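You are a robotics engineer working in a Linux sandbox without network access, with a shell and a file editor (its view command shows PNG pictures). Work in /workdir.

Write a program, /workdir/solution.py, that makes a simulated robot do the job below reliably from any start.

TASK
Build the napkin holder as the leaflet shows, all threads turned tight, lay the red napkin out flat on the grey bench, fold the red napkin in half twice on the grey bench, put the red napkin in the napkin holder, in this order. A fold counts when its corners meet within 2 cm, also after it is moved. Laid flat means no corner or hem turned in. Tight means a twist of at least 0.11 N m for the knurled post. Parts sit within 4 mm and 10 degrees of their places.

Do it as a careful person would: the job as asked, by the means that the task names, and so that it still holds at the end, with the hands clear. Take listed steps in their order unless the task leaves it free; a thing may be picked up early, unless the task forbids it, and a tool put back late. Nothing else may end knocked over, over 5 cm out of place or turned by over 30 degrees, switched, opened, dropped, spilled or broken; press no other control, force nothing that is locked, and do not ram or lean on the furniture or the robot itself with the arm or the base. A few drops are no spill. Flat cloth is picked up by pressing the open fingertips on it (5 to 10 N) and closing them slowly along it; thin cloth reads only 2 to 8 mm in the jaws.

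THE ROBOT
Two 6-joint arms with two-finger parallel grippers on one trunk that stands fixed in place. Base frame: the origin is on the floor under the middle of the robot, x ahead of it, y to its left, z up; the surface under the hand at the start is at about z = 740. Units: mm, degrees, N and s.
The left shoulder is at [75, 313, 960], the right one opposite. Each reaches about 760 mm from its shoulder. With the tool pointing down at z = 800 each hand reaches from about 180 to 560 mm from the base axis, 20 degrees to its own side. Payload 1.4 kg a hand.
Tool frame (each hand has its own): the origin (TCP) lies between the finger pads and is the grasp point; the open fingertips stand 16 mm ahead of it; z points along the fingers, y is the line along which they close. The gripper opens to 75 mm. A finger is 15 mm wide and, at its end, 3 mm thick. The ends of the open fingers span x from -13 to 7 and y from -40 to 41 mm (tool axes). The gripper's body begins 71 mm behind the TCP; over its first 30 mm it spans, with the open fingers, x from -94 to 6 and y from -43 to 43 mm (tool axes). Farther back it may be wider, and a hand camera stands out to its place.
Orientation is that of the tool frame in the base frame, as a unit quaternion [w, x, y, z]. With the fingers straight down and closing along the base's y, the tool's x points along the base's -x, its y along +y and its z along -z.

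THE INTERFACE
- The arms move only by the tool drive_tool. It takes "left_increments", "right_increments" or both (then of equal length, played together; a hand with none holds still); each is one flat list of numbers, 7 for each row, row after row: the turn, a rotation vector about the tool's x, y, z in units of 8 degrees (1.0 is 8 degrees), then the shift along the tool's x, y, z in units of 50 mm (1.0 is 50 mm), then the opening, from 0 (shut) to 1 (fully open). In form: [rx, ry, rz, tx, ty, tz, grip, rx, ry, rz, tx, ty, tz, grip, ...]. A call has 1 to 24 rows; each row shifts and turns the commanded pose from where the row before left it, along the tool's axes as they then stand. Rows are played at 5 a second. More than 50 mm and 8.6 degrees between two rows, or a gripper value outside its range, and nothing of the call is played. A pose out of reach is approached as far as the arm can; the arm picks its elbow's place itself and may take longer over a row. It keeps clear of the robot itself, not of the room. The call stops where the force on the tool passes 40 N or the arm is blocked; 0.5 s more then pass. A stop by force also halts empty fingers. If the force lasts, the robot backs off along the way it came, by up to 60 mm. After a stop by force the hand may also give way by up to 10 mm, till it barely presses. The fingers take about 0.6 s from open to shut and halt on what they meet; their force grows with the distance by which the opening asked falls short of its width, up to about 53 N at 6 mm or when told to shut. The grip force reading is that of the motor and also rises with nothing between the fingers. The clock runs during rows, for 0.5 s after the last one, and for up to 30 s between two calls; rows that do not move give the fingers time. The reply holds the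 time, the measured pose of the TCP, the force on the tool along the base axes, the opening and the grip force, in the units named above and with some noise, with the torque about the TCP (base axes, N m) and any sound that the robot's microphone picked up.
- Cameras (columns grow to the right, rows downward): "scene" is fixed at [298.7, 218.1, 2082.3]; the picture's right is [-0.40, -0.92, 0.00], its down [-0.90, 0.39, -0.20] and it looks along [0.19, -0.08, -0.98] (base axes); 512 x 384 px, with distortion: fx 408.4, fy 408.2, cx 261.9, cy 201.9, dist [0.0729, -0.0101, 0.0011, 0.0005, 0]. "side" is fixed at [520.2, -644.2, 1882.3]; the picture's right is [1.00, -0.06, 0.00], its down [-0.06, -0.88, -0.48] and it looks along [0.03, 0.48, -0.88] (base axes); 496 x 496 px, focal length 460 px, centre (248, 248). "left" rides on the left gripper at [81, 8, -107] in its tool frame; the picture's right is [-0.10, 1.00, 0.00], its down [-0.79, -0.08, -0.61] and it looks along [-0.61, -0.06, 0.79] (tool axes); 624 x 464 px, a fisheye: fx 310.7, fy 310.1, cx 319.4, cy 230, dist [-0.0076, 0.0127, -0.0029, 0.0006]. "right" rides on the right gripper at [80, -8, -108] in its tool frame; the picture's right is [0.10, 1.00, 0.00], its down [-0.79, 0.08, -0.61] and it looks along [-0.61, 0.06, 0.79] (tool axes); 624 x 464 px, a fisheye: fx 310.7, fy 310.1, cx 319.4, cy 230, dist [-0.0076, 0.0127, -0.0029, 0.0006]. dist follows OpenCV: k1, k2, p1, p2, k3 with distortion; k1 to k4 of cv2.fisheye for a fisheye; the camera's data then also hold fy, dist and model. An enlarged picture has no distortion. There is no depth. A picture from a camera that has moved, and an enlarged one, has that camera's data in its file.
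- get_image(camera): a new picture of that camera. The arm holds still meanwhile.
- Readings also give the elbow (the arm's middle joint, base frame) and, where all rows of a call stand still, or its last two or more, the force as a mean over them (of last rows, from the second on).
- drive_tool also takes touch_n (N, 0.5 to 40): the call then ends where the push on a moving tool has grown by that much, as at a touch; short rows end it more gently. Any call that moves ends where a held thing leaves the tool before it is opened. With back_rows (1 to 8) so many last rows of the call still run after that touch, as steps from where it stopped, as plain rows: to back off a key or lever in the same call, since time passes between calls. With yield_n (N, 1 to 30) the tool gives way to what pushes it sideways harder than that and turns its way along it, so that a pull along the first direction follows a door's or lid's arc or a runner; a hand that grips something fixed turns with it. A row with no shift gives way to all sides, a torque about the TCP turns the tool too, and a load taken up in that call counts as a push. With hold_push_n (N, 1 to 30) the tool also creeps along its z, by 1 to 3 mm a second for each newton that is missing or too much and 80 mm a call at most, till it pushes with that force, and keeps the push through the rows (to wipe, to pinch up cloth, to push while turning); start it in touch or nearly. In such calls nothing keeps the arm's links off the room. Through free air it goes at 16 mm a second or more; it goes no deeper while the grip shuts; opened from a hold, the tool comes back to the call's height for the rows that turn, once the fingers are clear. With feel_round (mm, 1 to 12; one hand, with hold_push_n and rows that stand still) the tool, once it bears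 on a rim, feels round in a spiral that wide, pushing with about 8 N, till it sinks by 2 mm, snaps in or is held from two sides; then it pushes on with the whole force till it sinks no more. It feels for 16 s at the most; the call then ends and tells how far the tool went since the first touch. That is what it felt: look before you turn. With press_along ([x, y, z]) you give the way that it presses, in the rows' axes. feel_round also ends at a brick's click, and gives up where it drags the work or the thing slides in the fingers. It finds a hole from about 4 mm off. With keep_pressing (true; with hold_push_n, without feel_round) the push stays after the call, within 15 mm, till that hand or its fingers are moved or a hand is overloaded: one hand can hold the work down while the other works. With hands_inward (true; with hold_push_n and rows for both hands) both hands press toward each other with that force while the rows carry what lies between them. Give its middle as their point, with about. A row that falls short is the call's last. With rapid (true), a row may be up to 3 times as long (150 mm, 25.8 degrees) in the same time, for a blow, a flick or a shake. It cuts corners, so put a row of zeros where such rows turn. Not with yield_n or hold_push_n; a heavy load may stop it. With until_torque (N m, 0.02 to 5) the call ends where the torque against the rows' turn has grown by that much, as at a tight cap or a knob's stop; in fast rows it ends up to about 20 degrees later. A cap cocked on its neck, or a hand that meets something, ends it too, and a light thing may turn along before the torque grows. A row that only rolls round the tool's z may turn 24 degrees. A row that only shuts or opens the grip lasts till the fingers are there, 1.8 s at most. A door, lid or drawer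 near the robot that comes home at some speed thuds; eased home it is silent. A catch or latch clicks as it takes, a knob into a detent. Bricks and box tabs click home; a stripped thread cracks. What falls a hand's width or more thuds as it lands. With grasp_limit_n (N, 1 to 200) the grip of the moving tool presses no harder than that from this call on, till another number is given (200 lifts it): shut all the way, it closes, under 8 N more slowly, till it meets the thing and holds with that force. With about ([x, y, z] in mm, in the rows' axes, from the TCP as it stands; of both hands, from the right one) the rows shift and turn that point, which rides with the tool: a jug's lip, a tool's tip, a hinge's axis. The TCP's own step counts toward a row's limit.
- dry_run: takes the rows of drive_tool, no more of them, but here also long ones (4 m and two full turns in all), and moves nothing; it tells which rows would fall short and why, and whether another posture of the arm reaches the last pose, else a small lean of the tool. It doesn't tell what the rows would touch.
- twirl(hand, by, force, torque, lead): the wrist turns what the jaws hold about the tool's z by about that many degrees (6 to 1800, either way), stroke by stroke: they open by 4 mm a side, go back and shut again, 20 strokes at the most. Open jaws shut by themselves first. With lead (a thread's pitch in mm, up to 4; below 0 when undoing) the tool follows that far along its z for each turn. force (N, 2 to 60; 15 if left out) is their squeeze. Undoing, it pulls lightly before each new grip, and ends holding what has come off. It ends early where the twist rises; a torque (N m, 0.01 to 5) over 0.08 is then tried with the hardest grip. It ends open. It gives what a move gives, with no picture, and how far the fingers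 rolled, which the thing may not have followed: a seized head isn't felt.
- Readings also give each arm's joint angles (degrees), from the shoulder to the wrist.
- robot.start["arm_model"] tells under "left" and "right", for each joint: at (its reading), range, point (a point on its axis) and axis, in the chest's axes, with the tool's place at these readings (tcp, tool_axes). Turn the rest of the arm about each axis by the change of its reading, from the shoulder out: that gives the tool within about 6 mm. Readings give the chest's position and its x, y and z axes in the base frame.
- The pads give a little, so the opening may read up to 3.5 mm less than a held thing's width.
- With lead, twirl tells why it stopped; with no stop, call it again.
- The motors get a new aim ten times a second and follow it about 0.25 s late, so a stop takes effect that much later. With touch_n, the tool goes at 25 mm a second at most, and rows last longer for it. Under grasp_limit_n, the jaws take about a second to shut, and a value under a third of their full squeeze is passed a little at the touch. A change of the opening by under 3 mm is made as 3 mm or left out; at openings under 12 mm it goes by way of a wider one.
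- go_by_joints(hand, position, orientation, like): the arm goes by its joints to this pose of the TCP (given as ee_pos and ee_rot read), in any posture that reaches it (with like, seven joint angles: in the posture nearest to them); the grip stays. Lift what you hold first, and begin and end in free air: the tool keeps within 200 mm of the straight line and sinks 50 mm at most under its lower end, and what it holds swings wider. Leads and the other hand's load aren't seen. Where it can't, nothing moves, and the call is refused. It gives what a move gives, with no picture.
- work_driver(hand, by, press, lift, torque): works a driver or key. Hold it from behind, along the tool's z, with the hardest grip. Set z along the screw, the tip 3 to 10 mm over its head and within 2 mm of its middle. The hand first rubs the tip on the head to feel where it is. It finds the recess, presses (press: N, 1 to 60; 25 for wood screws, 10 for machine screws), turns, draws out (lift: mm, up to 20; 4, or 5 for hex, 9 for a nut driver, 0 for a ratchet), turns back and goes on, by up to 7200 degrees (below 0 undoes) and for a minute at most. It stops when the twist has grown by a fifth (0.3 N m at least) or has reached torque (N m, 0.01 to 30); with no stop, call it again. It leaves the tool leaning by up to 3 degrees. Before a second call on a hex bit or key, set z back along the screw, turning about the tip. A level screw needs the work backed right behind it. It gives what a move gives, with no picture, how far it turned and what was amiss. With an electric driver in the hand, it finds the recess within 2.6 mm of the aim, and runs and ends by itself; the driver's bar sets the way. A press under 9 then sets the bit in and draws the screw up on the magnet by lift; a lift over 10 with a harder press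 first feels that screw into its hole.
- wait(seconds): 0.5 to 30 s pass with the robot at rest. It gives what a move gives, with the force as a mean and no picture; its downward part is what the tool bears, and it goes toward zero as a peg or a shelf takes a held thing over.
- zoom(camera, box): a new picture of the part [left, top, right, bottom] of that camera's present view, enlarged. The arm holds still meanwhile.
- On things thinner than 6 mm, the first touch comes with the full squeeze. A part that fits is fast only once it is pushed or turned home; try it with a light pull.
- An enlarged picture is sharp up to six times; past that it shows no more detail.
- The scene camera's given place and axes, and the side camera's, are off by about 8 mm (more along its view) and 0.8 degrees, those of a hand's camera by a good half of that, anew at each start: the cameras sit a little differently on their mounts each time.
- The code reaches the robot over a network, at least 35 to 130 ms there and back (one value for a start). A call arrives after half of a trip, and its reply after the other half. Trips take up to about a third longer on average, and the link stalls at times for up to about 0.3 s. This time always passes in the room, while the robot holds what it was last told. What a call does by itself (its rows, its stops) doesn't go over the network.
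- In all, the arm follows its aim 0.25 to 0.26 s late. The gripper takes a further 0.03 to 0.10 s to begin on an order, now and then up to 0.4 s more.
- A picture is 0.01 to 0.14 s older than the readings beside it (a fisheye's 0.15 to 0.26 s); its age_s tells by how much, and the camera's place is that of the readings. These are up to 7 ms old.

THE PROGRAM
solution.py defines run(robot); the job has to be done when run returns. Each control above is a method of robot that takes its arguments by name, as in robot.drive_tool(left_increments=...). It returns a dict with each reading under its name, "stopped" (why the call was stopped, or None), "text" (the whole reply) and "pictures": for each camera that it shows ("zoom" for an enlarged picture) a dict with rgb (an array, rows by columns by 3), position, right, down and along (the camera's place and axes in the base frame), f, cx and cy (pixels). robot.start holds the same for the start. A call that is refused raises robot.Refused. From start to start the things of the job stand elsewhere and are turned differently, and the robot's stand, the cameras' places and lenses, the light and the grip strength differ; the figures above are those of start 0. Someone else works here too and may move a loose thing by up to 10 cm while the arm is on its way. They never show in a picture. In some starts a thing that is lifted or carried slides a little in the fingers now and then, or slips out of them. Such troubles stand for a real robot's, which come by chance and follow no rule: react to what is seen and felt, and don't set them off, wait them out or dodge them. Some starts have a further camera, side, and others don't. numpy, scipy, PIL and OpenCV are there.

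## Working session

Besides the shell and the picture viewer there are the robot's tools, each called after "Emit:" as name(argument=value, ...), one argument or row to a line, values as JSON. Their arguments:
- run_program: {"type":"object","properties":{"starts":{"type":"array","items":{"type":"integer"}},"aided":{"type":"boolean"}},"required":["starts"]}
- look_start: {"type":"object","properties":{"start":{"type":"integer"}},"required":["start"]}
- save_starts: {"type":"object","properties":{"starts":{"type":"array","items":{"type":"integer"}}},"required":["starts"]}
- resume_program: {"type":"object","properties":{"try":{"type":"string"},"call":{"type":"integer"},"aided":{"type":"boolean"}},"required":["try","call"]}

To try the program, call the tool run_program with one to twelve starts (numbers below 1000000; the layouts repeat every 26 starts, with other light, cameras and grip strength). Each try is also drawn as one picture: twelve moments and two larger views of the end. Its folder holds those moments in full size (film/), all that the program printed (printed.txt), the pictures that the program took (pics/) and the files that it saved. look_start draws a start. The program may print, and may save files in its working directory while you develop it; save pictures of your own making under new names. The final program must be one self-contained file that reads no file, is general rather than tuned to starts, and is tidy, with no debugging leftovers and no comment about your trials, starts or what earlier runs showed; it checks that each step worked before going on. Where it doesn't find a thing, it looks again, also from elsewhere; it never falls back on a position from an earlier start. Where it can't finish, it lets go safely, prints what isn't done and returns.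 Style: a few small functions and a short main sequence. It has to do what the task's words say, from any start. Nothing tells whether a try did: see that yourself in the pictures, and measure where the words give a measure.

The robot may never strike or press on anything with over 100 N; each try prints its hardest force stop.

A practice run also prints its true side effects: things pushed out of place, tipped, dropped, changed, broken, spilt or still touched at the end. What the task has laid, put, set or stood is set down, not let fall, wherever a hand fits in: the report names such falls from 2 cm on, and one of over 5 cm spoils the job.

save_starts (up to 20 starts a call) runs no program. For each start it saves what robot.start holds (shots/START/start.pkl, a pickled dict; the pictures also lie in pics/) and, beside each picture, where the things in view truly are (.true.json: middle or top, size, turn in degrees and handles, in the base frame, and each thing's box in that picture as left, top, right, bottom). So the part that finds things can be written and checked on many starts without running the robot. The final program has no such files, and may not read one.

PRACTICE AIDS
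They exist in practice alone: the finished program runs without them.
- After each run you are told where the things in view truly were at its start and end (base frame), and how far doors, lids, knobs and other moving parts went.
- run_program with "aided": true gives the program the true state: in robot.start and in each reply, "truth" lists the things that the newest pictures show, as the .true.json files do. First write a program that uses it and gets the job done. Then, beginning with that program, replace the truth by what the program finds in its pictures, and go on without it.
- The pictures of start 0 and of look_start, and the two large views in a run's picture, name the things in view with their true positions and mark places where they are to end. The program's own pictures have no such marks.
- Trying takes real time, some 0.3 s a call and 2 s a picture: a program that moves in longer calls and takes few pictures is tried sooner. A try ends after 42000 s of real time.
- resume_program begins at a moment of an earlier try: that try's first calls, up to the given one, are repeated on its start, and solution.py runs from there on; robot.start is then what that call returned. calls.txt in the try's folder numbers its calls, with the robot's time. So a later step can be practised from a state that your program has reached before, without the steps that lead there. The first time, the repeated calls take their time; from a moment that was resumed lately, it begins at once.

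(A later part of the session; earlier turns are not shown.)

```bash
cd /workdir; for s in 24; do awk '/^ST f2_12/{p=1} p{print}' runs/126_start$s/log.txt | cut -c1-130 | sed 's/left/L/g; s/right/R/g; s/  */ /g' | head -30 | tr '\n' '|' ; echo; done; sed -n 1,191p src/b_robot.py | grep -n -A14 -E "def pushing|STIFF"
```

```text
ST f2_12 from 373 x-186 185 186 -182 y 89 93 74 71 z -1 -1 1 0 10| seen L [-5 -1] 0.99403787 0.8180111434108527| seen R [ 0 17] 0.8228874 0.91510009765625| pinched 1.5 [('L', 3.3), ('R', 3.1)]| after L -0.2| after R 2.4| down [3.3, 3.1]|[checkpoint f2_12: call 567]|f2_12 open 0.27 share 0.27: sim 931 real 2623 call 567|ST f2_12 laid 27 x 175 178 174 162 y 106 84 79 102 z -1 0 4 -1| plan 9 [('L', [301.0, 153.0], -101, [37, 34, 39]), ('R', [314.0, -23.0], -74, [39, 35, 40])] [327. 60. 742.]|ST s0A_12 from 27 x 194 196 191 181 y 85 62 58 82 z -1 0 4 -1 9| seen L [7 0] 0.9421066 0.74658203125| seen R [-4 9] 0.78708404 0.87347412109375| [578 stopped] stopped in row 6 (R hand): the force on the tool passed its limit at 40 N (the readings are from after the st| scooped stopped in row 6 (R hand): the force on the tool passed [2.4, 0.0]|[checkpoint m0_12: call 586]|m0_12 open 0.27 share 0.27: sim 957 real 2654 call 586| plan 9 [('L', [311.0, 152.0], -100, [36, 32, 37]), ('R', [337.0, -23.0], -73, [40, 36, 42])] [327. 60. 742.]|ST s1B_12 from 27 x 193 194 189 181 y 70 47 43 68 z -1 0 4 -1 9| seen L [ 6 -1] 0.9518131 0.75531005859375| seen R [ 9 10] 0.7436725 0.917236328125| scooped None [2.1, 0.0]|[checkpoint m1_12: call 604]|m1_12 open 0.28 share 0.27: sim 984 real 2689 call 604| plan 9 [('L', [317.0, 152.0], -100, [37, 34, 39]), ('R', [332.0, -22.0], -74, [39, 35, 40])] [327. 60. 742.]|ST s2C_12 from 27 x 194 193 189 181 y 82 61 57 79 z -1 0 4 -1 9| seen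 L [ 5 -1] 0.9634593 0.74859619140625| seen R [-2 10] 0.7539858 0.88055419921875| [615 stopped] stopped in row 7 (R hand): the force on the tool passed its limit at 60 N (the readings are from after the st|
6:JOINT_STIFFNESS = np.array([1.2, 1.2, 1.2, 0.3, 0.2, 0.2])  # N m per degree
7-FLEX = 0.35  # mm per N by which the arm bends beyond its motors
8-
9-
10-class Hand:
11-    """One arm. Poses are true ones: the motors' readings corrected by `offsets` and `base`."""
12-
13-    def __init__(self, rig, name, side):
14-        self.rig, self.name, self.side = rig, name, side
15-        self.offsets, self.base = np.zeros(6), np.zeros(3)
16-        self.update(rig.robot.start)
17-        self.command = self.read.copy()
18-        self.opening = self.width
19-        self.mount = inv(self.read) @ View(rig.robot.start["pictures"][name]).pose
20-        self.part = self.grip = self.grasp = None
--
109:    def pushing(self, tool, force, point=(0, 0, 0)):
110-        """The aim that makes the soft joints bear on something at this pose with a force at a point of the tool."""
111-        q = self.joints(tool) + self.offsets
112-        ways = [carry(forward(self.side, q + 0.01 * e) - forward(self.side, q), point) for e in np.eye(6)]
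113-        torques = np.array(ways) @ force / np.radians(0.01) / 1000
114:        return moved(forward(self.side, q + torques / JOINT_STIFFNESS), self.base)
115-
116-    def picture(self):
117-        return self.mounted(self.rig.picture(self.name))
118-
119-    def mounted(self, view):
120-        view.hand, view.tool, view.width = self, self.pose, self.width
121-        view.pose = view.tool @ self.mount
122-        return view
123-
124-
125-class Rig:
126-    """The robot with both hands and its cameras."""
127-
128-    def __init__(self, robot):
```

```bash
cd /workdir && for r in $(ls -d runs/09[0-9]_* runs/1[01][0-9]_* runs/12[0-5]_*); do [ -f $r/log.txt ] && awk -v r=$(basename $r) '/pinched/{s=s" P"; for(i=3;i<=NF;i++) if ($i ~ /[0-9]/) {x=$i; gsub(/[^0-9.]/,"",x); s=s" "x}} /after/{s=s" "substr($2,1,1) $3} /^   hang/{print r, s, $0; s=""} /checkpoint/{s=""}' $r/log.txt; done | cut -c1-200 | grep -E " [lr]-?[0-9]" | head -50
```

```text
090_start0  P 2.3 2.3 l-2.7 r-4.7    hang [[218, -193, 41], [275, -175, 61], [259, 173, 34], [231, 181, 29]]
090_start0  P 2.3 2.3 l-0.0 r0.8    hang [[238, -188, 31], [252, -186, 40], [262, 186, 35], [242, 186, 32]]
090_start11  P 2.3 2.3 l1.5 r3.4    hang [[248, 177, 27], [244, -188, 30], [237, -193, 22], [246, 185, 22]]
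090_start16  P 1.8 1.8 l-0.9 r6.2 P 1.8 r6.1 P 2.0 r1.4    hang [[240, 193, 35], [226, -178, 35], [247, -200, 61], [262, 168, 40]]
090_start16  P 3.5 l-2.4 P 6.6 r2.8 P 4.2 r-1.0    hang [[258, -103, 15], [229, -89, 66], [192, -93, 81], [276, -94, 44]]
090_start16  P 2.2 1.8 l5.0 r-0.6    hang [[242, -187, 27], [258, -183, 31], [265, 190, 36], [238, 185, 30]]
090_start16  P 1.8 l3.3 P 2.6 r4.1    hang [[240, -90, 33], [219, -86, 45], [251, -96, 46], [249, -89, 38]]
090_start2  P 2.3 2.1 l-0.8 r-0.6    hang [[237, 194, 32], [248, -182, 32], [266, -181, 37], [265, 188, 36]]
090_start2  P 3.1 r-2.9 P 2.6 l3.4    hang [[228, 97, 23], [273, 99, 28], [281, 110, 57], [212, 94, 42]]
090_start2  P 1.8 2.3 l0.1 r-0.8    hang [[249, -178, 24], [262, -175, 29], [262, 198, 39], [233, 194, 33]]
090_start2  P 3.4 r-3.9 P 3.1 l4.5    hang [[252, 136, 62], [271, 134, 94], [232, 106, 49], [234, 105, 50]]
090_start24  P 2.2 1.8 l-0.4 r1.5    hang [[248, 194, 30], [242, -180, 25], [261, -175, 33], [275, 189, 35]]
090_start24  P 3.1 l-0.8 P 2.5 r0.4    hang [[261, -94, 24], [235, -81, 22], [229, -86, 41], [272, -101, 50]]
090_start3  P 2.4 1.7 l0.1 r-1.8    hang [[226, 195, 34], [247, -178, 28], [266, -186, 35], [251, 191, 38]]
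090_start3  P 3.4 l-0.1 P 3.1 r2.8    hang [[256, -107, 41], [224, -103, 52], [215, -100, 51], [260, -100, 55]]
090_start3  P 2.4 1.7 l-3.8 r-2.1    hang [[243, 191, 30], [245, -182, 26], [246, -187, 40], [244, 184, 34]]
090_start3  P 3.4 l-1.0 P 2.7 r-1.1    hang [[248, -107, 35], [228, -97, 35], [228, -92, 36], [257, -96, 42]]
090_start5  P 1.8 1.8 l4.1 r-0.8    hang [[236, 187, 23], [250, -189, 35], [272, -191, 41], [266, 175, 31]]
090_start9  P 2.2 2.2 l-0.3 r4.5    hang [[245, 192, 32], [254, -180, 38], [239, -185, 27], [243, 186, 30]]
090_start9  P 2.8 r4.2 P 2.8 l1.4    hang [[220, 116, 52], [273, 100, 64], [261, 103, 36], [240, 117, 56]]
```

```bash
cd /workdir && cat dev/util.py | head -50; cat dev/pick.py; grep -n "get_image" runs/126_start24/calls.txt | awk -F'[ :]+' '$1>490 && $1<570' | head -20; grep -E "hang|laid|after|pinched|ST" runs/122_start3/log.txt | cut -c1-150 | head -20
```

```text
import json,pickle,sys
sys.path.insert(0,'/workdir/dev')
from lib import *
from PIL import Image
from mont import mont
np.set_printoptions(precision=2,suppress=True,linewidth=170)
def loadpic(path):
    d=json.load(open(path.replace('.png','.json'))); d['rgb']=np.array(Image.open(path).convert('RGB')); return View(d)
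def calls(run):
    f=open(f'/workdir/runs/{run}/calls.pkl','rb'); out=[]
    while True:
        try: out.append(pickle.load(f))
        except EOFError: return out
def save(p,rgb): Image.fromarray(rgb).save(p)
def shot(i): return pickle.load(open(f'/workdir/shots/{i}/start.pkl','rb'))
def truth(i): return json.load(open(f'/workdir/shots/{i}/pics/000_scene.true.json'))['things']
def readpose(r,h):
    w,x,y,z=r[h+'_ee_rot']; return pose(r[h+'_ee_pos'],Rotation.from_quat([x,y,z,w]).as_matrix())
def draw(sights,scale=1,crop=False):
    v=sights[0].view; im=cv2.resize(v.rgb,None,fx=scale,fy=scale,interpolation=cv2.INTER_CUBIC); U=[]
    for s in sights:
        p=s.contour(4.0)[0]; U.append(v.pixels(p))
        for u in v.pixels(p): cv2.circle(im,tuple(int(a*16) for a in (u+.5)*scale-.5),12,(255,0,255),-1,cv2.LINE_AA,4)
        if hasattr(s,'rays'):
            ok=np.abs(s.misses())<2.5*s.noise
            for u,o in zip(v.pixels(s.rays),ok): cv2.circle(im,tuple(int(a*16) for a in (u+.5)*scale-.5),12,(0,255,0) if o else (255,0,0),-1,cv2.LINE_AA,4)
    if crop and len(np.concatenate(U)):
        U=np.concatenate(U)*scale; a=np.maximum(U.min(0)-25,0).astype(int); b=(U.max(0)+25).astype(int); im=im[a[1]:b[1],a[0]:b[0]]
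    return im
def handviews(run):
    """(hand, view, last reading) for each hand picture"""
    out=[];last=None
    for n,a,r in calls(run):
        if 'left_ee_pos' in r: last=r
        if n=='get_image' and a['camera'] in('left','right'): out.append((a['camera'],View(r['pictures'][a['camera']]),last))
    return out
def sildist(solids,T,rays):
    d=[(rays@s.placed(T).outline()[2].T).max(1) for s in solids if s.look]
    return np.min(d,0)
def refine_shape(P,sigma,groups,iters=3):
    """groups: list of (unknowns,[(sight,shapefn)]); joint GN with Schur complement"""
    P0=P.copy();P=P.copy()
    for it in range(iters):
        A=np.diag(1/sigma**2);b=(P-P0)/sigma**2;keep=[];allr=[]
        for us,ss in groups:
            def f(P): return np.concatenate([sildist(fn(P),s.relation(),s.rays)*s.view.focal[0]/s.noise for s,fn in ss])
            r=f(P);allr.append(r);w=1/(1+(r/2)**2)**2
            Jp=np.array([(f(P+0.02*e)-r)/0.02 for e in np.eye(len(P))]);Ju=[]
            for u in us:
                for k in range(6):
# pick.py RUN cols size start/name[:label] ...  -> a.png (name@ = plan view)
import sys,os
from vc import *
run,cols,size=sys.argv[1],int(sys.argv[2]),int(sys.argv[3])
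tiles=[]
for it in sys.argv[4:]:
    it,_,lab=it.partition(':'); s,n=it.split('/'); r=f'{run}_start{s}'; tile=np.zeros((size,size,3),np.uint8)
    if os.path.exists(f'/workdir/runs/{r}/{n.rstrip("@")}.png'):
        if n.endswith('@'):
            c=cl(r,n[:-1]); im=drawcloth(c,c.tc,1,28); n+=' %.2f'%c.open
        else: im=np.array(Image.open(f'/workdir/runs/{r}/{n}.png').convert('RGB'))
        k=size/max(*im.shape[:2],430*('@' in n)); im=cv2.resize(im,None,fx=k,fy=k,interpolation=cv2.INTER_AREA)[:size,:size]; tile[:im.shape[0],:im.shape[1]]=im
        cv2.putText(tile,f'{s} {n} {lab}',(2,size-5),0,.45,(255,255,0),1)
    tiles.append(tile)
while len(tiles)%cols: tiles.append(np.zeros((size,size,3),np.uint8))
save('/workdir/a.png',np.vstack([np.hstack(tiles[i:i+cols]) for i in range(0,len(tiles),cols)]))
507:507 824.0 s get_image
518:518 844.7 s get_image
522:522 858.8 s get_image
529:529 874.9 s get_image
533:533 882.7 s get_image
536:536 884.7 s get_image
537:537 884.7 s get_image
552:552 908.8 s get_image
554:554 908.9 s get_image
555:555 909.0 s get_image
566:566 930.6 s get_image
   pinched 1.5 [('left', 2.0), ('right', 2.0)]
   after left -4.5
   after right -1.7
   pinched 3.0 [('left', 1.7)]
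   after left 1.0
 laid 381 x 175  166  157  157 y 193  184  188  189 z -1  -1   3   0 [18.0, 18.4]
   pinched 1.5 [('left', 1.7), ('right', 4.4)]
   after left -2.6
   after right -0.9
 hang  40 x 257  230  223  263 y  80   80   77   75 z 29  30  34  37 [1.7, 4.1]
 laid  12 x 172  169  161  166 y  88   86   84   84 z  1   0  -1   2 [17.7, 18.4]
   pinched 1.5 [('left', 2.7), ('right', 3.1)]
 hang  52 x 279  244  232  271 y  42   53   48   47 z 28  21  18  52 [2.7, 2.7]
 laid  32 x 171  168  168  141 y  69   77   71   80 z  1   0  -1   1 [17.7, 18.4]
   pinched 1.5 [('left', 3.4), ('right', 3.1)]
 hang  68 x 281  252  245  278 y  76   78   81   88 z 40  36  33  92 [3.4, 3.1]
 laid  47 x 174  172  173  129 y  72   72   78   86 z  1   0  -1   1 [18.4, 18.0]
```

```bash
cd /workdir/dev && rm -f ../a.png && ../py pick.py 126 4 400 24/f1_12 11/f1_5 13/f1_13 9/f1_15 24/f2_12 9/f2_15 24/m2_12 11/r6 && ls ../runs/126_start24/*.png | tr '\n' ' ' | sed 's#../runs/126_start24/##g'
```

```text
f1_12.png f2_12.png f2_12shut.png film.png m0_12.png m1_12.png m2_12.png m3_12.png r0.png r1.png r10.png r11.png r12.png r13.png r2.png r3.png r4.png r5.png r6.png r7.png r8.png r9.png s0A_12shut.png s1B_12shut.png s2C_12shut.png s3A_12shut.png t_12.png 
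```

View /workdir/a.png

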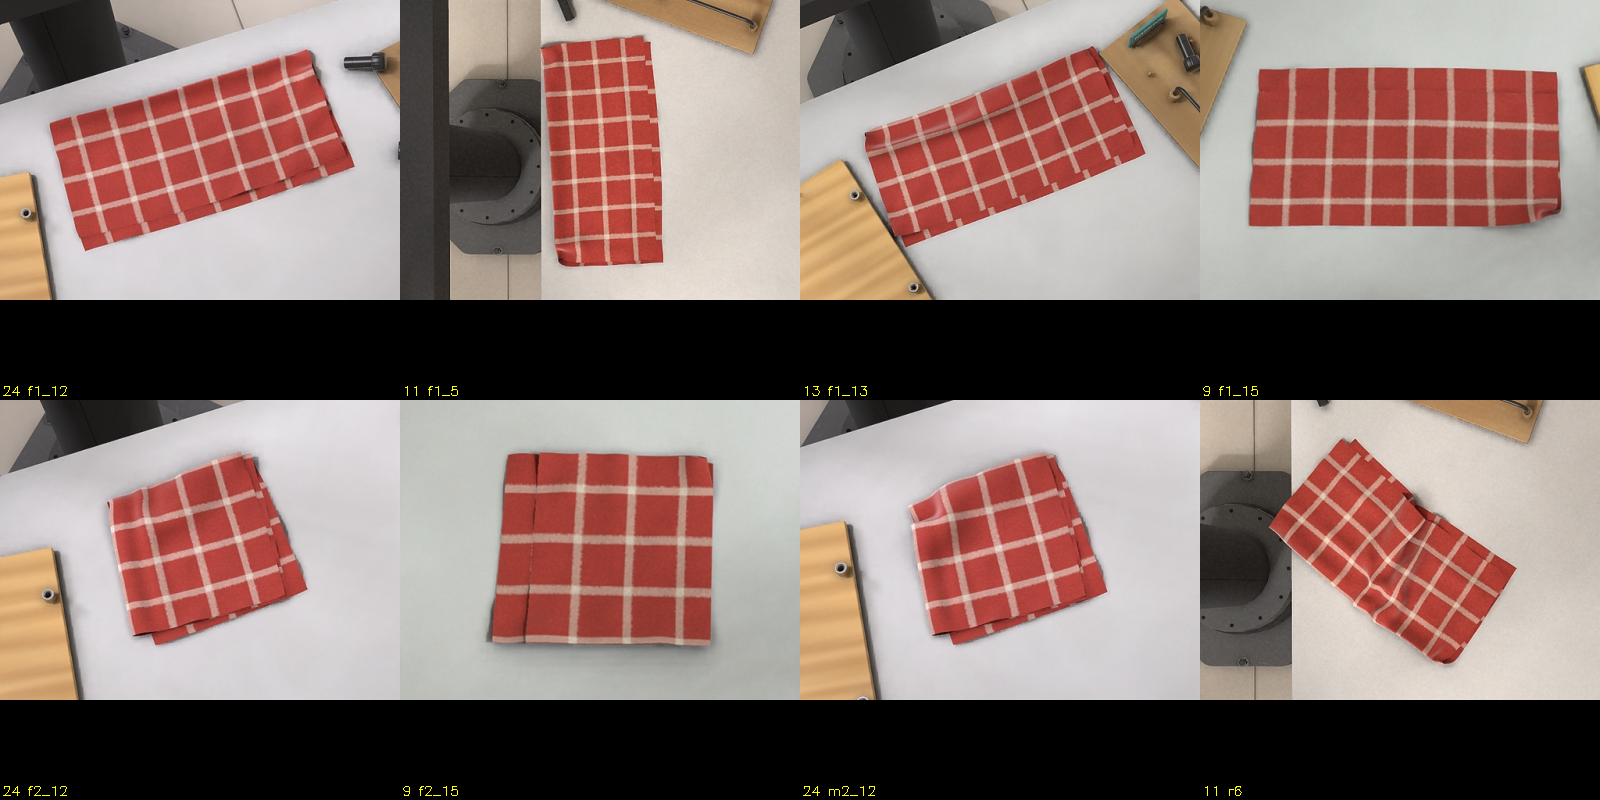

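```bash
cd /workdir && ls -t tests | head -14 | tr '\n' ' '; echo; cat tests/t4.py | cut -c1-220; for r in 119 120 121; do echo "-- $r"; cut -c1-140 runs/${r}_*/log.txt | head -24; done
```

```text
batch2.py t6.py t5.py t4.py t3.py t2.py t1.py l1.py d3.py c1.py d2.py d1.py w1.py wipe.py 
VARS = [dict(deep=6, less=5, inside=17, open=66), dict(deep=4, less=5, inside=13, open=56)]
def first_t(run):
    import re
    return int(re.search(r'checkpoint t_\d+: call (\d+)', open(f'/workdir/runs/{run}/log.txt').read())[1])
def edge_view(room, h, name):
    v = h.picture(); z = room.rig.zoom(v, carry(h.pose, box((0, -35), (-58, 58), (-35, 50)))); keep(z, name)
def phase(cloth, pinch):
    steps = np.arange(-75, 75); aside = np.arange(0, 16, 2)[:, None] * square_to(pinch.closing) * np.sign(square_to(pinch.closing) @ (cloth.centre - pinch.place))
    return wave_shift(stripe_wave(cloth.read(cloth.red, strip(pinch.place, pinch.closing, steps, aside)), steps))
def plan_fold2(room, c, opened, inset=9, leans=(35, 30)):
    frame, size = c.rectangle(); way = frame[:2, 0] * np.sign(frame[:2, 0] @ opened)
    ps = [middle_pinch(c, at(frame)[:2] + s * size[0] / 2 * way, -s * way, inset, 74, False, 7, 6)._replace(leans=leans, edge=True) for s in (1, -1)]
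    ph = np.array([phase(c, p) for p in ps]); print('   phases', ph)
    return fold_drape(room, [p._replace(place=p.place + (f - ph.mean()) * p.closing) for p, f in zip(ps, ph)])
def state(d, frame):
    d.room.rig.robot.get_image(camera='scene'); tc = tcs(d.room); p = carry(inv(frame), tc)
    return f'{pair_gaps(tc)[-1]:3d} x' + ' '.join('%4.0f' % v for v in p[:, 0]) + ' y' + ' '.join('%4.0f' % v for v in np.abs(p[:, 1])) + ' z' + ' '.join('%3.0f' % v for v in p[:, 2]) + f' {[h.width for h in d.room.rig.h
def draw(rig, rests, end, press=7, pace=6):
    pressed = lambda h, w, share=1.0, jig=0.0: (h.pushing(rests[h], -share * press * Z, FINGERTIPS) @ shift(jig), w)
    rig.drive({h: [pressed(h, h.opening, s) for s in (0, 0.3, 0.6, 1, 1)] + [pressed(h, w, 1, 0.6 * (i % 2)) for i, w in enumerate([*np.arange(h.opening, end, -pace)[1:], end, end])] for h in rests})

def neck_play(d, c, var, name, W=26, DR=10):
    room = d.room; rig = room.rig; mark(c, d); say(name, state(d, d.start), round(d.cost))
    T = {hand: (path[0], d.grips[hand][1]) for hand, path in d.paths(0, 1).items()}
    inw = {h: -d.grips[h][0] * d.start[:3, 1] for h in T}; side = d.start[:3, 0]
    O = min(T, key=lambda h: norm(T[h][1].place - c.tc.mean(0)[:2]))
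    for h, (t, p) in T.items(): travel(room, h, moved(t, 45 * Z), p.opening)
    goal = lambda z, i=0, s=0: {h: moved(t, z * Z + i * inw[h] + s * side + d.shifts[h]) for h, (t, p) in T.items()}
    sweep(rig, {h: [g] for h, g in goal(6, DR).items()}, 20); rig.settle(goal(6, DR), 2.0, 1)
    for h, (t, p) in T.items(): d.shifts[h] = seen_shift(h, c, p.place, np.zeros(3))
    rig.settle(goal(6, DR), 1.3, 3); rests = {h: moved(h.aim, -8 * Z) for h in T}
    draw(rig, rests, W)
    now = {h: at(h.pose) - at(goal(0, DR)[h]) for h in T}; say('draw ', state(d, d.start), [(v @ d.start[:3, :3]).round(1).tolist() for v in now.values()]); edge_view(room, O, name + 'draw')
    for h in T: d.shifts[h] = d.shifts[h] + (now[h][2] + 2.5) * Z + (now[h] @ side) * side
    rig.drive({h: [(goal(z, i)[h], w) for z, i, w in ((2, DR, W), (6, DR, W + 4), (6, DR / 2, W + 4), (5, 0, W + 4), (3, 0, W + 4))] for h in T})
    rig.settle(goal(3), 1.3, 3)
    rig.drive({h: [(h.aim, w) for w in (22, 16, 0, 0, 0)] for h in T})
    for _ in range(5):
        if any(h.squeeze < 25 for h in T): rig.update(rig.robot.wait(seconds=0.7))
    say('shut ', state(d, d.start)); edge_view(room, O, name + 'shut')
    d.stops[6:8] = moved(d.stops[6:8], -var['less'] * Z)
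    for h in T: d.shifts[h] = d.shifts[h] + 3 * Z
    sweep(rig, d.paths(1, 7), 40); rig.update(rig.robot.wait(seconds=1.0)); sweep(rig, d.paths(7, 8), 15); landing = 8 + len(d.pull.swing)
    say('hang ', state(d, d.end)); snap(room, name + 'hang', ['side'])
    rig.drive({hand: [(tool, 0) for tool in path] for hand, path in d.paths(8, landing).items()}, rapid=True); sweep(rig, d.paths(landing, -2), 14)
    say('down ', state(d, d.end))
    aims = {h: h.aim for h in T}; outw = {h: d.grips[h][0] * d.end[:3, 1] for h in T}
    rig.drive({h: [(moved(aims[h], o * outw[h] + z * Z), 30) for o, z in ((0, 0), (0, 0), (0, 0), (8, 0), (16, 0), (24, 0), (32, 4), (40, 30), (40, 60))] for h in T})
    c = look(room, name); say('laid ', state(d, d.end))
    return c
def crease_pinches(cloth, inward, var):
    frame, size = cloth.rectangle()
    inward = max([*frame[:2, :2].T, *-frame[:2, :2].T], key=lambda way: way @ inward); out = []
    for s in (1, -1):
        line = cloth.centre + s * 70 * square_to(inward) - np.arange(140)[::-1, None] * inward
        p = line[np.argmax(cloth.read(cloth.depth, line) > 0)] + var['inside'] * inward
        line = p + np.arange(50)[::-1, None] * s * square_to(inward)
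        out.append(Pinch(line[np.argmax(cloth.read(cloth.depth, line) > 0)] - var['deep'] * s * square_to(inward), -inward, opening=var['open'], leans=(35, 30), edge=True))
    return out
@guard
def run(robot):
    src = f'090_start{start_no()}'
    room, _ = restore(robot, src, first_t(src)); relink(room); rig = room.rig; var = VARS[(run_no() - 120) % len(VARS)]; say(var)
    for h in rig.hands: h.squeeze = 0
    c = look(room, 't'); tag[0] = 'f2'
    d = plan_fold2(room, c, unit(c.tc.mean(0)[:2] - c.centre), var['deep']); c = neck_play(d, c, var, 'a')
    for name in 'b':
        ps = crease_pinches(c, d.end[:2, 0], var); d = Drape(room, [[p] for p in ps], d.end[:2, 0], flat_pose(340, 20, 0, CLOTH_Z), FOLD_PULL).plan()
        c = neck_play(d, c, var, name)
-- 119
{'lead': 1, 'W': (28, 26), 'deep': 6, 'less': 25}
[checkpoint t: call 111]
t open 0.51 share 0.51: sim 189 real 1 call 111
   phases [-0.6 -4.9]
   plan 17 [('left', [409.0, 120.0], -84, [35, 41, 45]), ('right', [427.0, -66.0], 96, [30, 37, 41])] [317.   0. 742.]
start 382 x 196 -181 -186  190 y  86   92   91   88 z -1  -1   4  -1 [0.0, 0.0] 17
   seen left [-2  0] 0.9964845 0.7783203125
   seen right [-1  1] 0.99080664 0.78924560546875
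draw  337 x 172 -160 -165  165 y  85   94   94   85 z -1  -1   3   0 [27.2, 27.2] [[-2.6, -1.6, -0.4], [-0.9, 2.5, 1.7]]
draw  313 x 169 -137 -143  160 y  72   96   95   75 z -1  -1   1  -1 [25.2, 24.5] [[-3.4, -0.8, -0.4], [-0.8, 3.4, 1.7]]
out   316 x 169 -141 -147  160 y  73   95   95   76 z -1  -1   2  -1 [29.9, 30.3]
shut  310 x 169 -139 -140  159 y  74   91   93   78 z -1  -1   1  -1 [2.0, 2.7]
hang   41 x 242  228  221  257 y  69   80   82   78 z -1  27  28   9 [2.0, 2.7]
down   53 x 174  130  124  158 y  74   88   92   82 z  0  -1  -1  -1 [2.0, 2.7]
[checkpoint f2: call 160]
f2 open 0.28 share 0.28: sim 252 real 218 call 160
laid   54 x 175  131  124  159 y  73   88   91   82 z  0  -1  -1  -1 [30.3, 29.6]
-- 120
{'deep': 6, 'less': 5, 'inside': 17, 'open': 66}
[checkpoint t: call 111]
t open 0.51 share 0.51: sim 189 real 1 call 111
   phases [-0.6 -4.9]
   plan 17 [('left', [409.0, 120.0], -84, [35, 41, 45]), ('right', [427.0, -66.0], 96, [30, 37, 41])] [317.   0. 742.]
a 382 x 196 -181 -186  190 y  86   92   91   88 z -1  -1   4  -1 [0.0, 0.0] 17
   seen left [-3  0] 0.99794173 0.78057861328125
   seen right [-1  1] 0.99076605 0.79315185546875
draw  335 x 174 -156 -160  167 y  82   93   92   83 z -1  -1   3  -1 [25.5, 26.5] [[-1.3, -1.5, -0.3], [-0.8, 4.3, 2.2]]
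shut  326 x 170 -154 -156  156 y  79   92   94   84 z -1  -1   2  -1 [2.0, 2.0]
hang   46 x 238  220  219  245 y  70   78   97   77 z  9  32  41  25 [2.0, 2.0]
down   55 x 176  146  127  160 y  77   87  102   85 z -1  -1  -1  -1 [2.0, 2.0]
[checkpoint a: call 146]
a open 0.29 share 0.28: sim 261 real 188 call 146
laid   55 x 176  146  127  160 y  76   87  102   84 z -1  -1  -1  -1 [30.3, 30.3]
Traceback (most recent call last):
  File "solution.py", line 2625, in run
    try: f(_Log(robot))
         ~^^^^^^^^^^^^^
  File "solution.py", line 2786, in run
    c = neck_play(d, c, var, name)
  File "solution.py", line 2740, in neck_play
    room = d.room; rig = room.rig; mark(c, d); say(name, state(d, d.start), round(d.cost))
                                   ~~~~^^^^^^
-- 121
{'deep': 4, 'less': 5, 'inside': 13, 'open': 56}
[checkpoint t: call 111]
t open 0.51 share 0.51: sim 189 real 1 call 111
   phases [-0.7 -4.8]
   plan 17 [('left', [409.0, 122.0], -84, [35, 41, 45]), ('right', [428.0, -68.0], 96, [30, 37, 41])] [317.   0. 742.]
a 382 x 196 -180 -186  190 y  86   92   91   88 z -1  -1   4  -1 [0.0, 0.0] 17
   seen left [-2  1] 0.9983065 0.7763671875
   seen right [-1  1] 0.9911561 0.791748046875
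draw  336 x 174 -156 -162  166 y  84   93   91   86 z -1  -1   3  -1 [25.5, 26.5] [[-3.3, -0.6, 0.1], [-1.0, 4.8, 2.1]]
shut  342 x 181 -158 -159  169 y  63   90   90   68 z -1  -1   2  -1 [2.0, 2.7]
hang   45 x 250  233  228  253 y  64   81   85   74 z  3  32  36  23 [2.0, 2.7]
down   56 x 186  151  138  169 y  61   85   90   73 z -1  -1  -1  -1 [2.0, 2.7]
[checkpoint a: call 151]
a open 0.28 share 0.28: sim 278 real 216 call 151
laid   56 x 186  152  138  169 y  61   85   90   73 z -1  -1  -1  -1 [29.9, 29.6]
Traceback (most recent call last):
  File "solution.py", line 2625, in run
    try: f(_Log(robot))
         ~^^^^^^^^^^^^^
  File "solution.py", line 2786, in run
    c = neck_play(d, c, var, name)
  File "solution.py", line 2740, in neck_play
    room = d.room; rig = room.rig; mark(c, d); say(name, state(d, d.start), round(d.cost))
                                   ~~~~^^^^^^
```

```bash
cd /workdir && for r in $(ls -d runs/064_* runs/09[01]_*); do [ -f $r/log.txt ] && awk -v r=$(basename $r) '/pinched/{s=s" P"} /after/{s=s" "substr($2,1,1) $3} /^   laid/{print r, s, $0; s=""} /checkpoint (r|t)/{s=""}' $r/log.txt; done | grep -E "1[789][0-9], -?[0-9]+\].*1[789][0-9], -?[0-9]+\]" | sed 's/  */ /g' | cut -c1-170; cat dev/vc.py | head -30
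```

```text
064_start3 P l1.5 r0.1 laid [[166, 192, 2], [172, -181, -1], [174, -187, -1], [170, 186, 7]]
090_start0 P l-2.7 r-4.7 laid [[170, -187, 0], [157, -182, 2], [165, 185, 1], [167, 188, -1]]
090_start0 P l-0.0 r0.8 laid [[177, -187, 0], [178, -182, 0], [173, 190, 0], [172, 189, -1]]
090_start11 P l1.5 r3.4 laid [[169, 182, 6], [167, -182, 0], [172, -188, -1], [172, 190, -1]]
090_start16 P l-0.9 r6.2 P r6.1 P r1.4 laid [[171, 186, 1], [152, -184, -1], [136, -204, 4], [171, 164, -1]]
090_start16 P l5.0 r-0.6 laid [[171, -188, -1], [171, -185, 0], [175, 188, 0], [177, 189, -1]]
090_start2 P l-0.8 r-0.6 laid [[174, 190, -1], [171, -186, -1], [171, -186, 0], [176, 185, -1]]
090_start2 P l0.1 r-0.8 laid [[169, -189, -1], [170, -186, -1], [174, 188, -1], [174, 184, -1]]
090_start24 P l-0.4 r1.5 laid [[175, 195, -1], [178, -182, -1], [173, -173, 0], [174, 195, 1]]
090_start3 P l0.1 r-1.8 laid [[169, 190, -1], [173, -184, -1], [172, -190, 4], [170, 185, -1]]
090_start3 P l-3.8 r-2.1 laid [[169, 187, -1], [170, -187, -1], [162, -190, -1], [170, 180, -1]]
090_start5 P l4.1 r-0.8 laid [[171, 192, -1], [173, -186, -1], [172, -189, 0], [169, 183, 0]]
090_start9 P l-0.3 r4.5 laid [[171, 188, -1], [165, -182, 6], [169, -189, -1], [171, 183, -1]]
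import os
from util import *
def cl(run,name):
    v=kept(run,name); low,high=v.on_level(box((0,v.size[0]-1),(0,v.size[1]-1),(0,))[:,:2],742).min(0)[:2],v.on_level(box((0,v.size[0]-1),(0,v.size[1]-1),(0,))[:,:2],742).max(0)[:2]
    c=Cloth(Plan(v,742,np.maximum(low,(120,-800)),np.minimum(high,(900,600)),1.0),v.grey); c.tc=(np.array(v.truth[0]['own_corners'])+v.off)[:,:2] if v.truth else []; c.open=v.truth[0]['lies_open'] if v.truth else 0
    c.marks=getattr(v,'marks',[])
    return c
def drawcloth(c,extra=(),scale=1.0,pad=40):
    im=c.plan.rgb.copy(); P=lambda p: tuple(int(round(v)) for v in c.plan.cells(p)[::-1])
    for p in c.outline[::3]: im[P(p)[::-1]]=(255,255,0)
    for t in c.tips:
        cv2.circle(im,P(t.place),2,(0,0,255),-1)
        if t.true>0.05: cv2.putText(im,'%d'%(t.true*100),P(t.place-14*unit(t.ways.sum(0))+[4,-10]),0,.5,(0,0,160),2)
    for i,p in enumerate(extra): cv2.circle(im,P(p),4,(0,255,0),1); cv2.putText(im,str(i),P(p),0,.5,(0,255,255),1)
    for a,b in getattr(c,'marks',[]): cv2.line(im,P(a),P(b),(255,255,255),2)
    u=c.plan.cells(c.outline); a=np.maximum(u.min(0)-pad,0).astype(int); b=(u.max(0)+pad).astype(int)
    return cv2.resize(im[a[0]:b[0],a[1]:b[1]],None,fx=scale,fy=scale,interpolation=cv2.INTER_CUBIC)
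```

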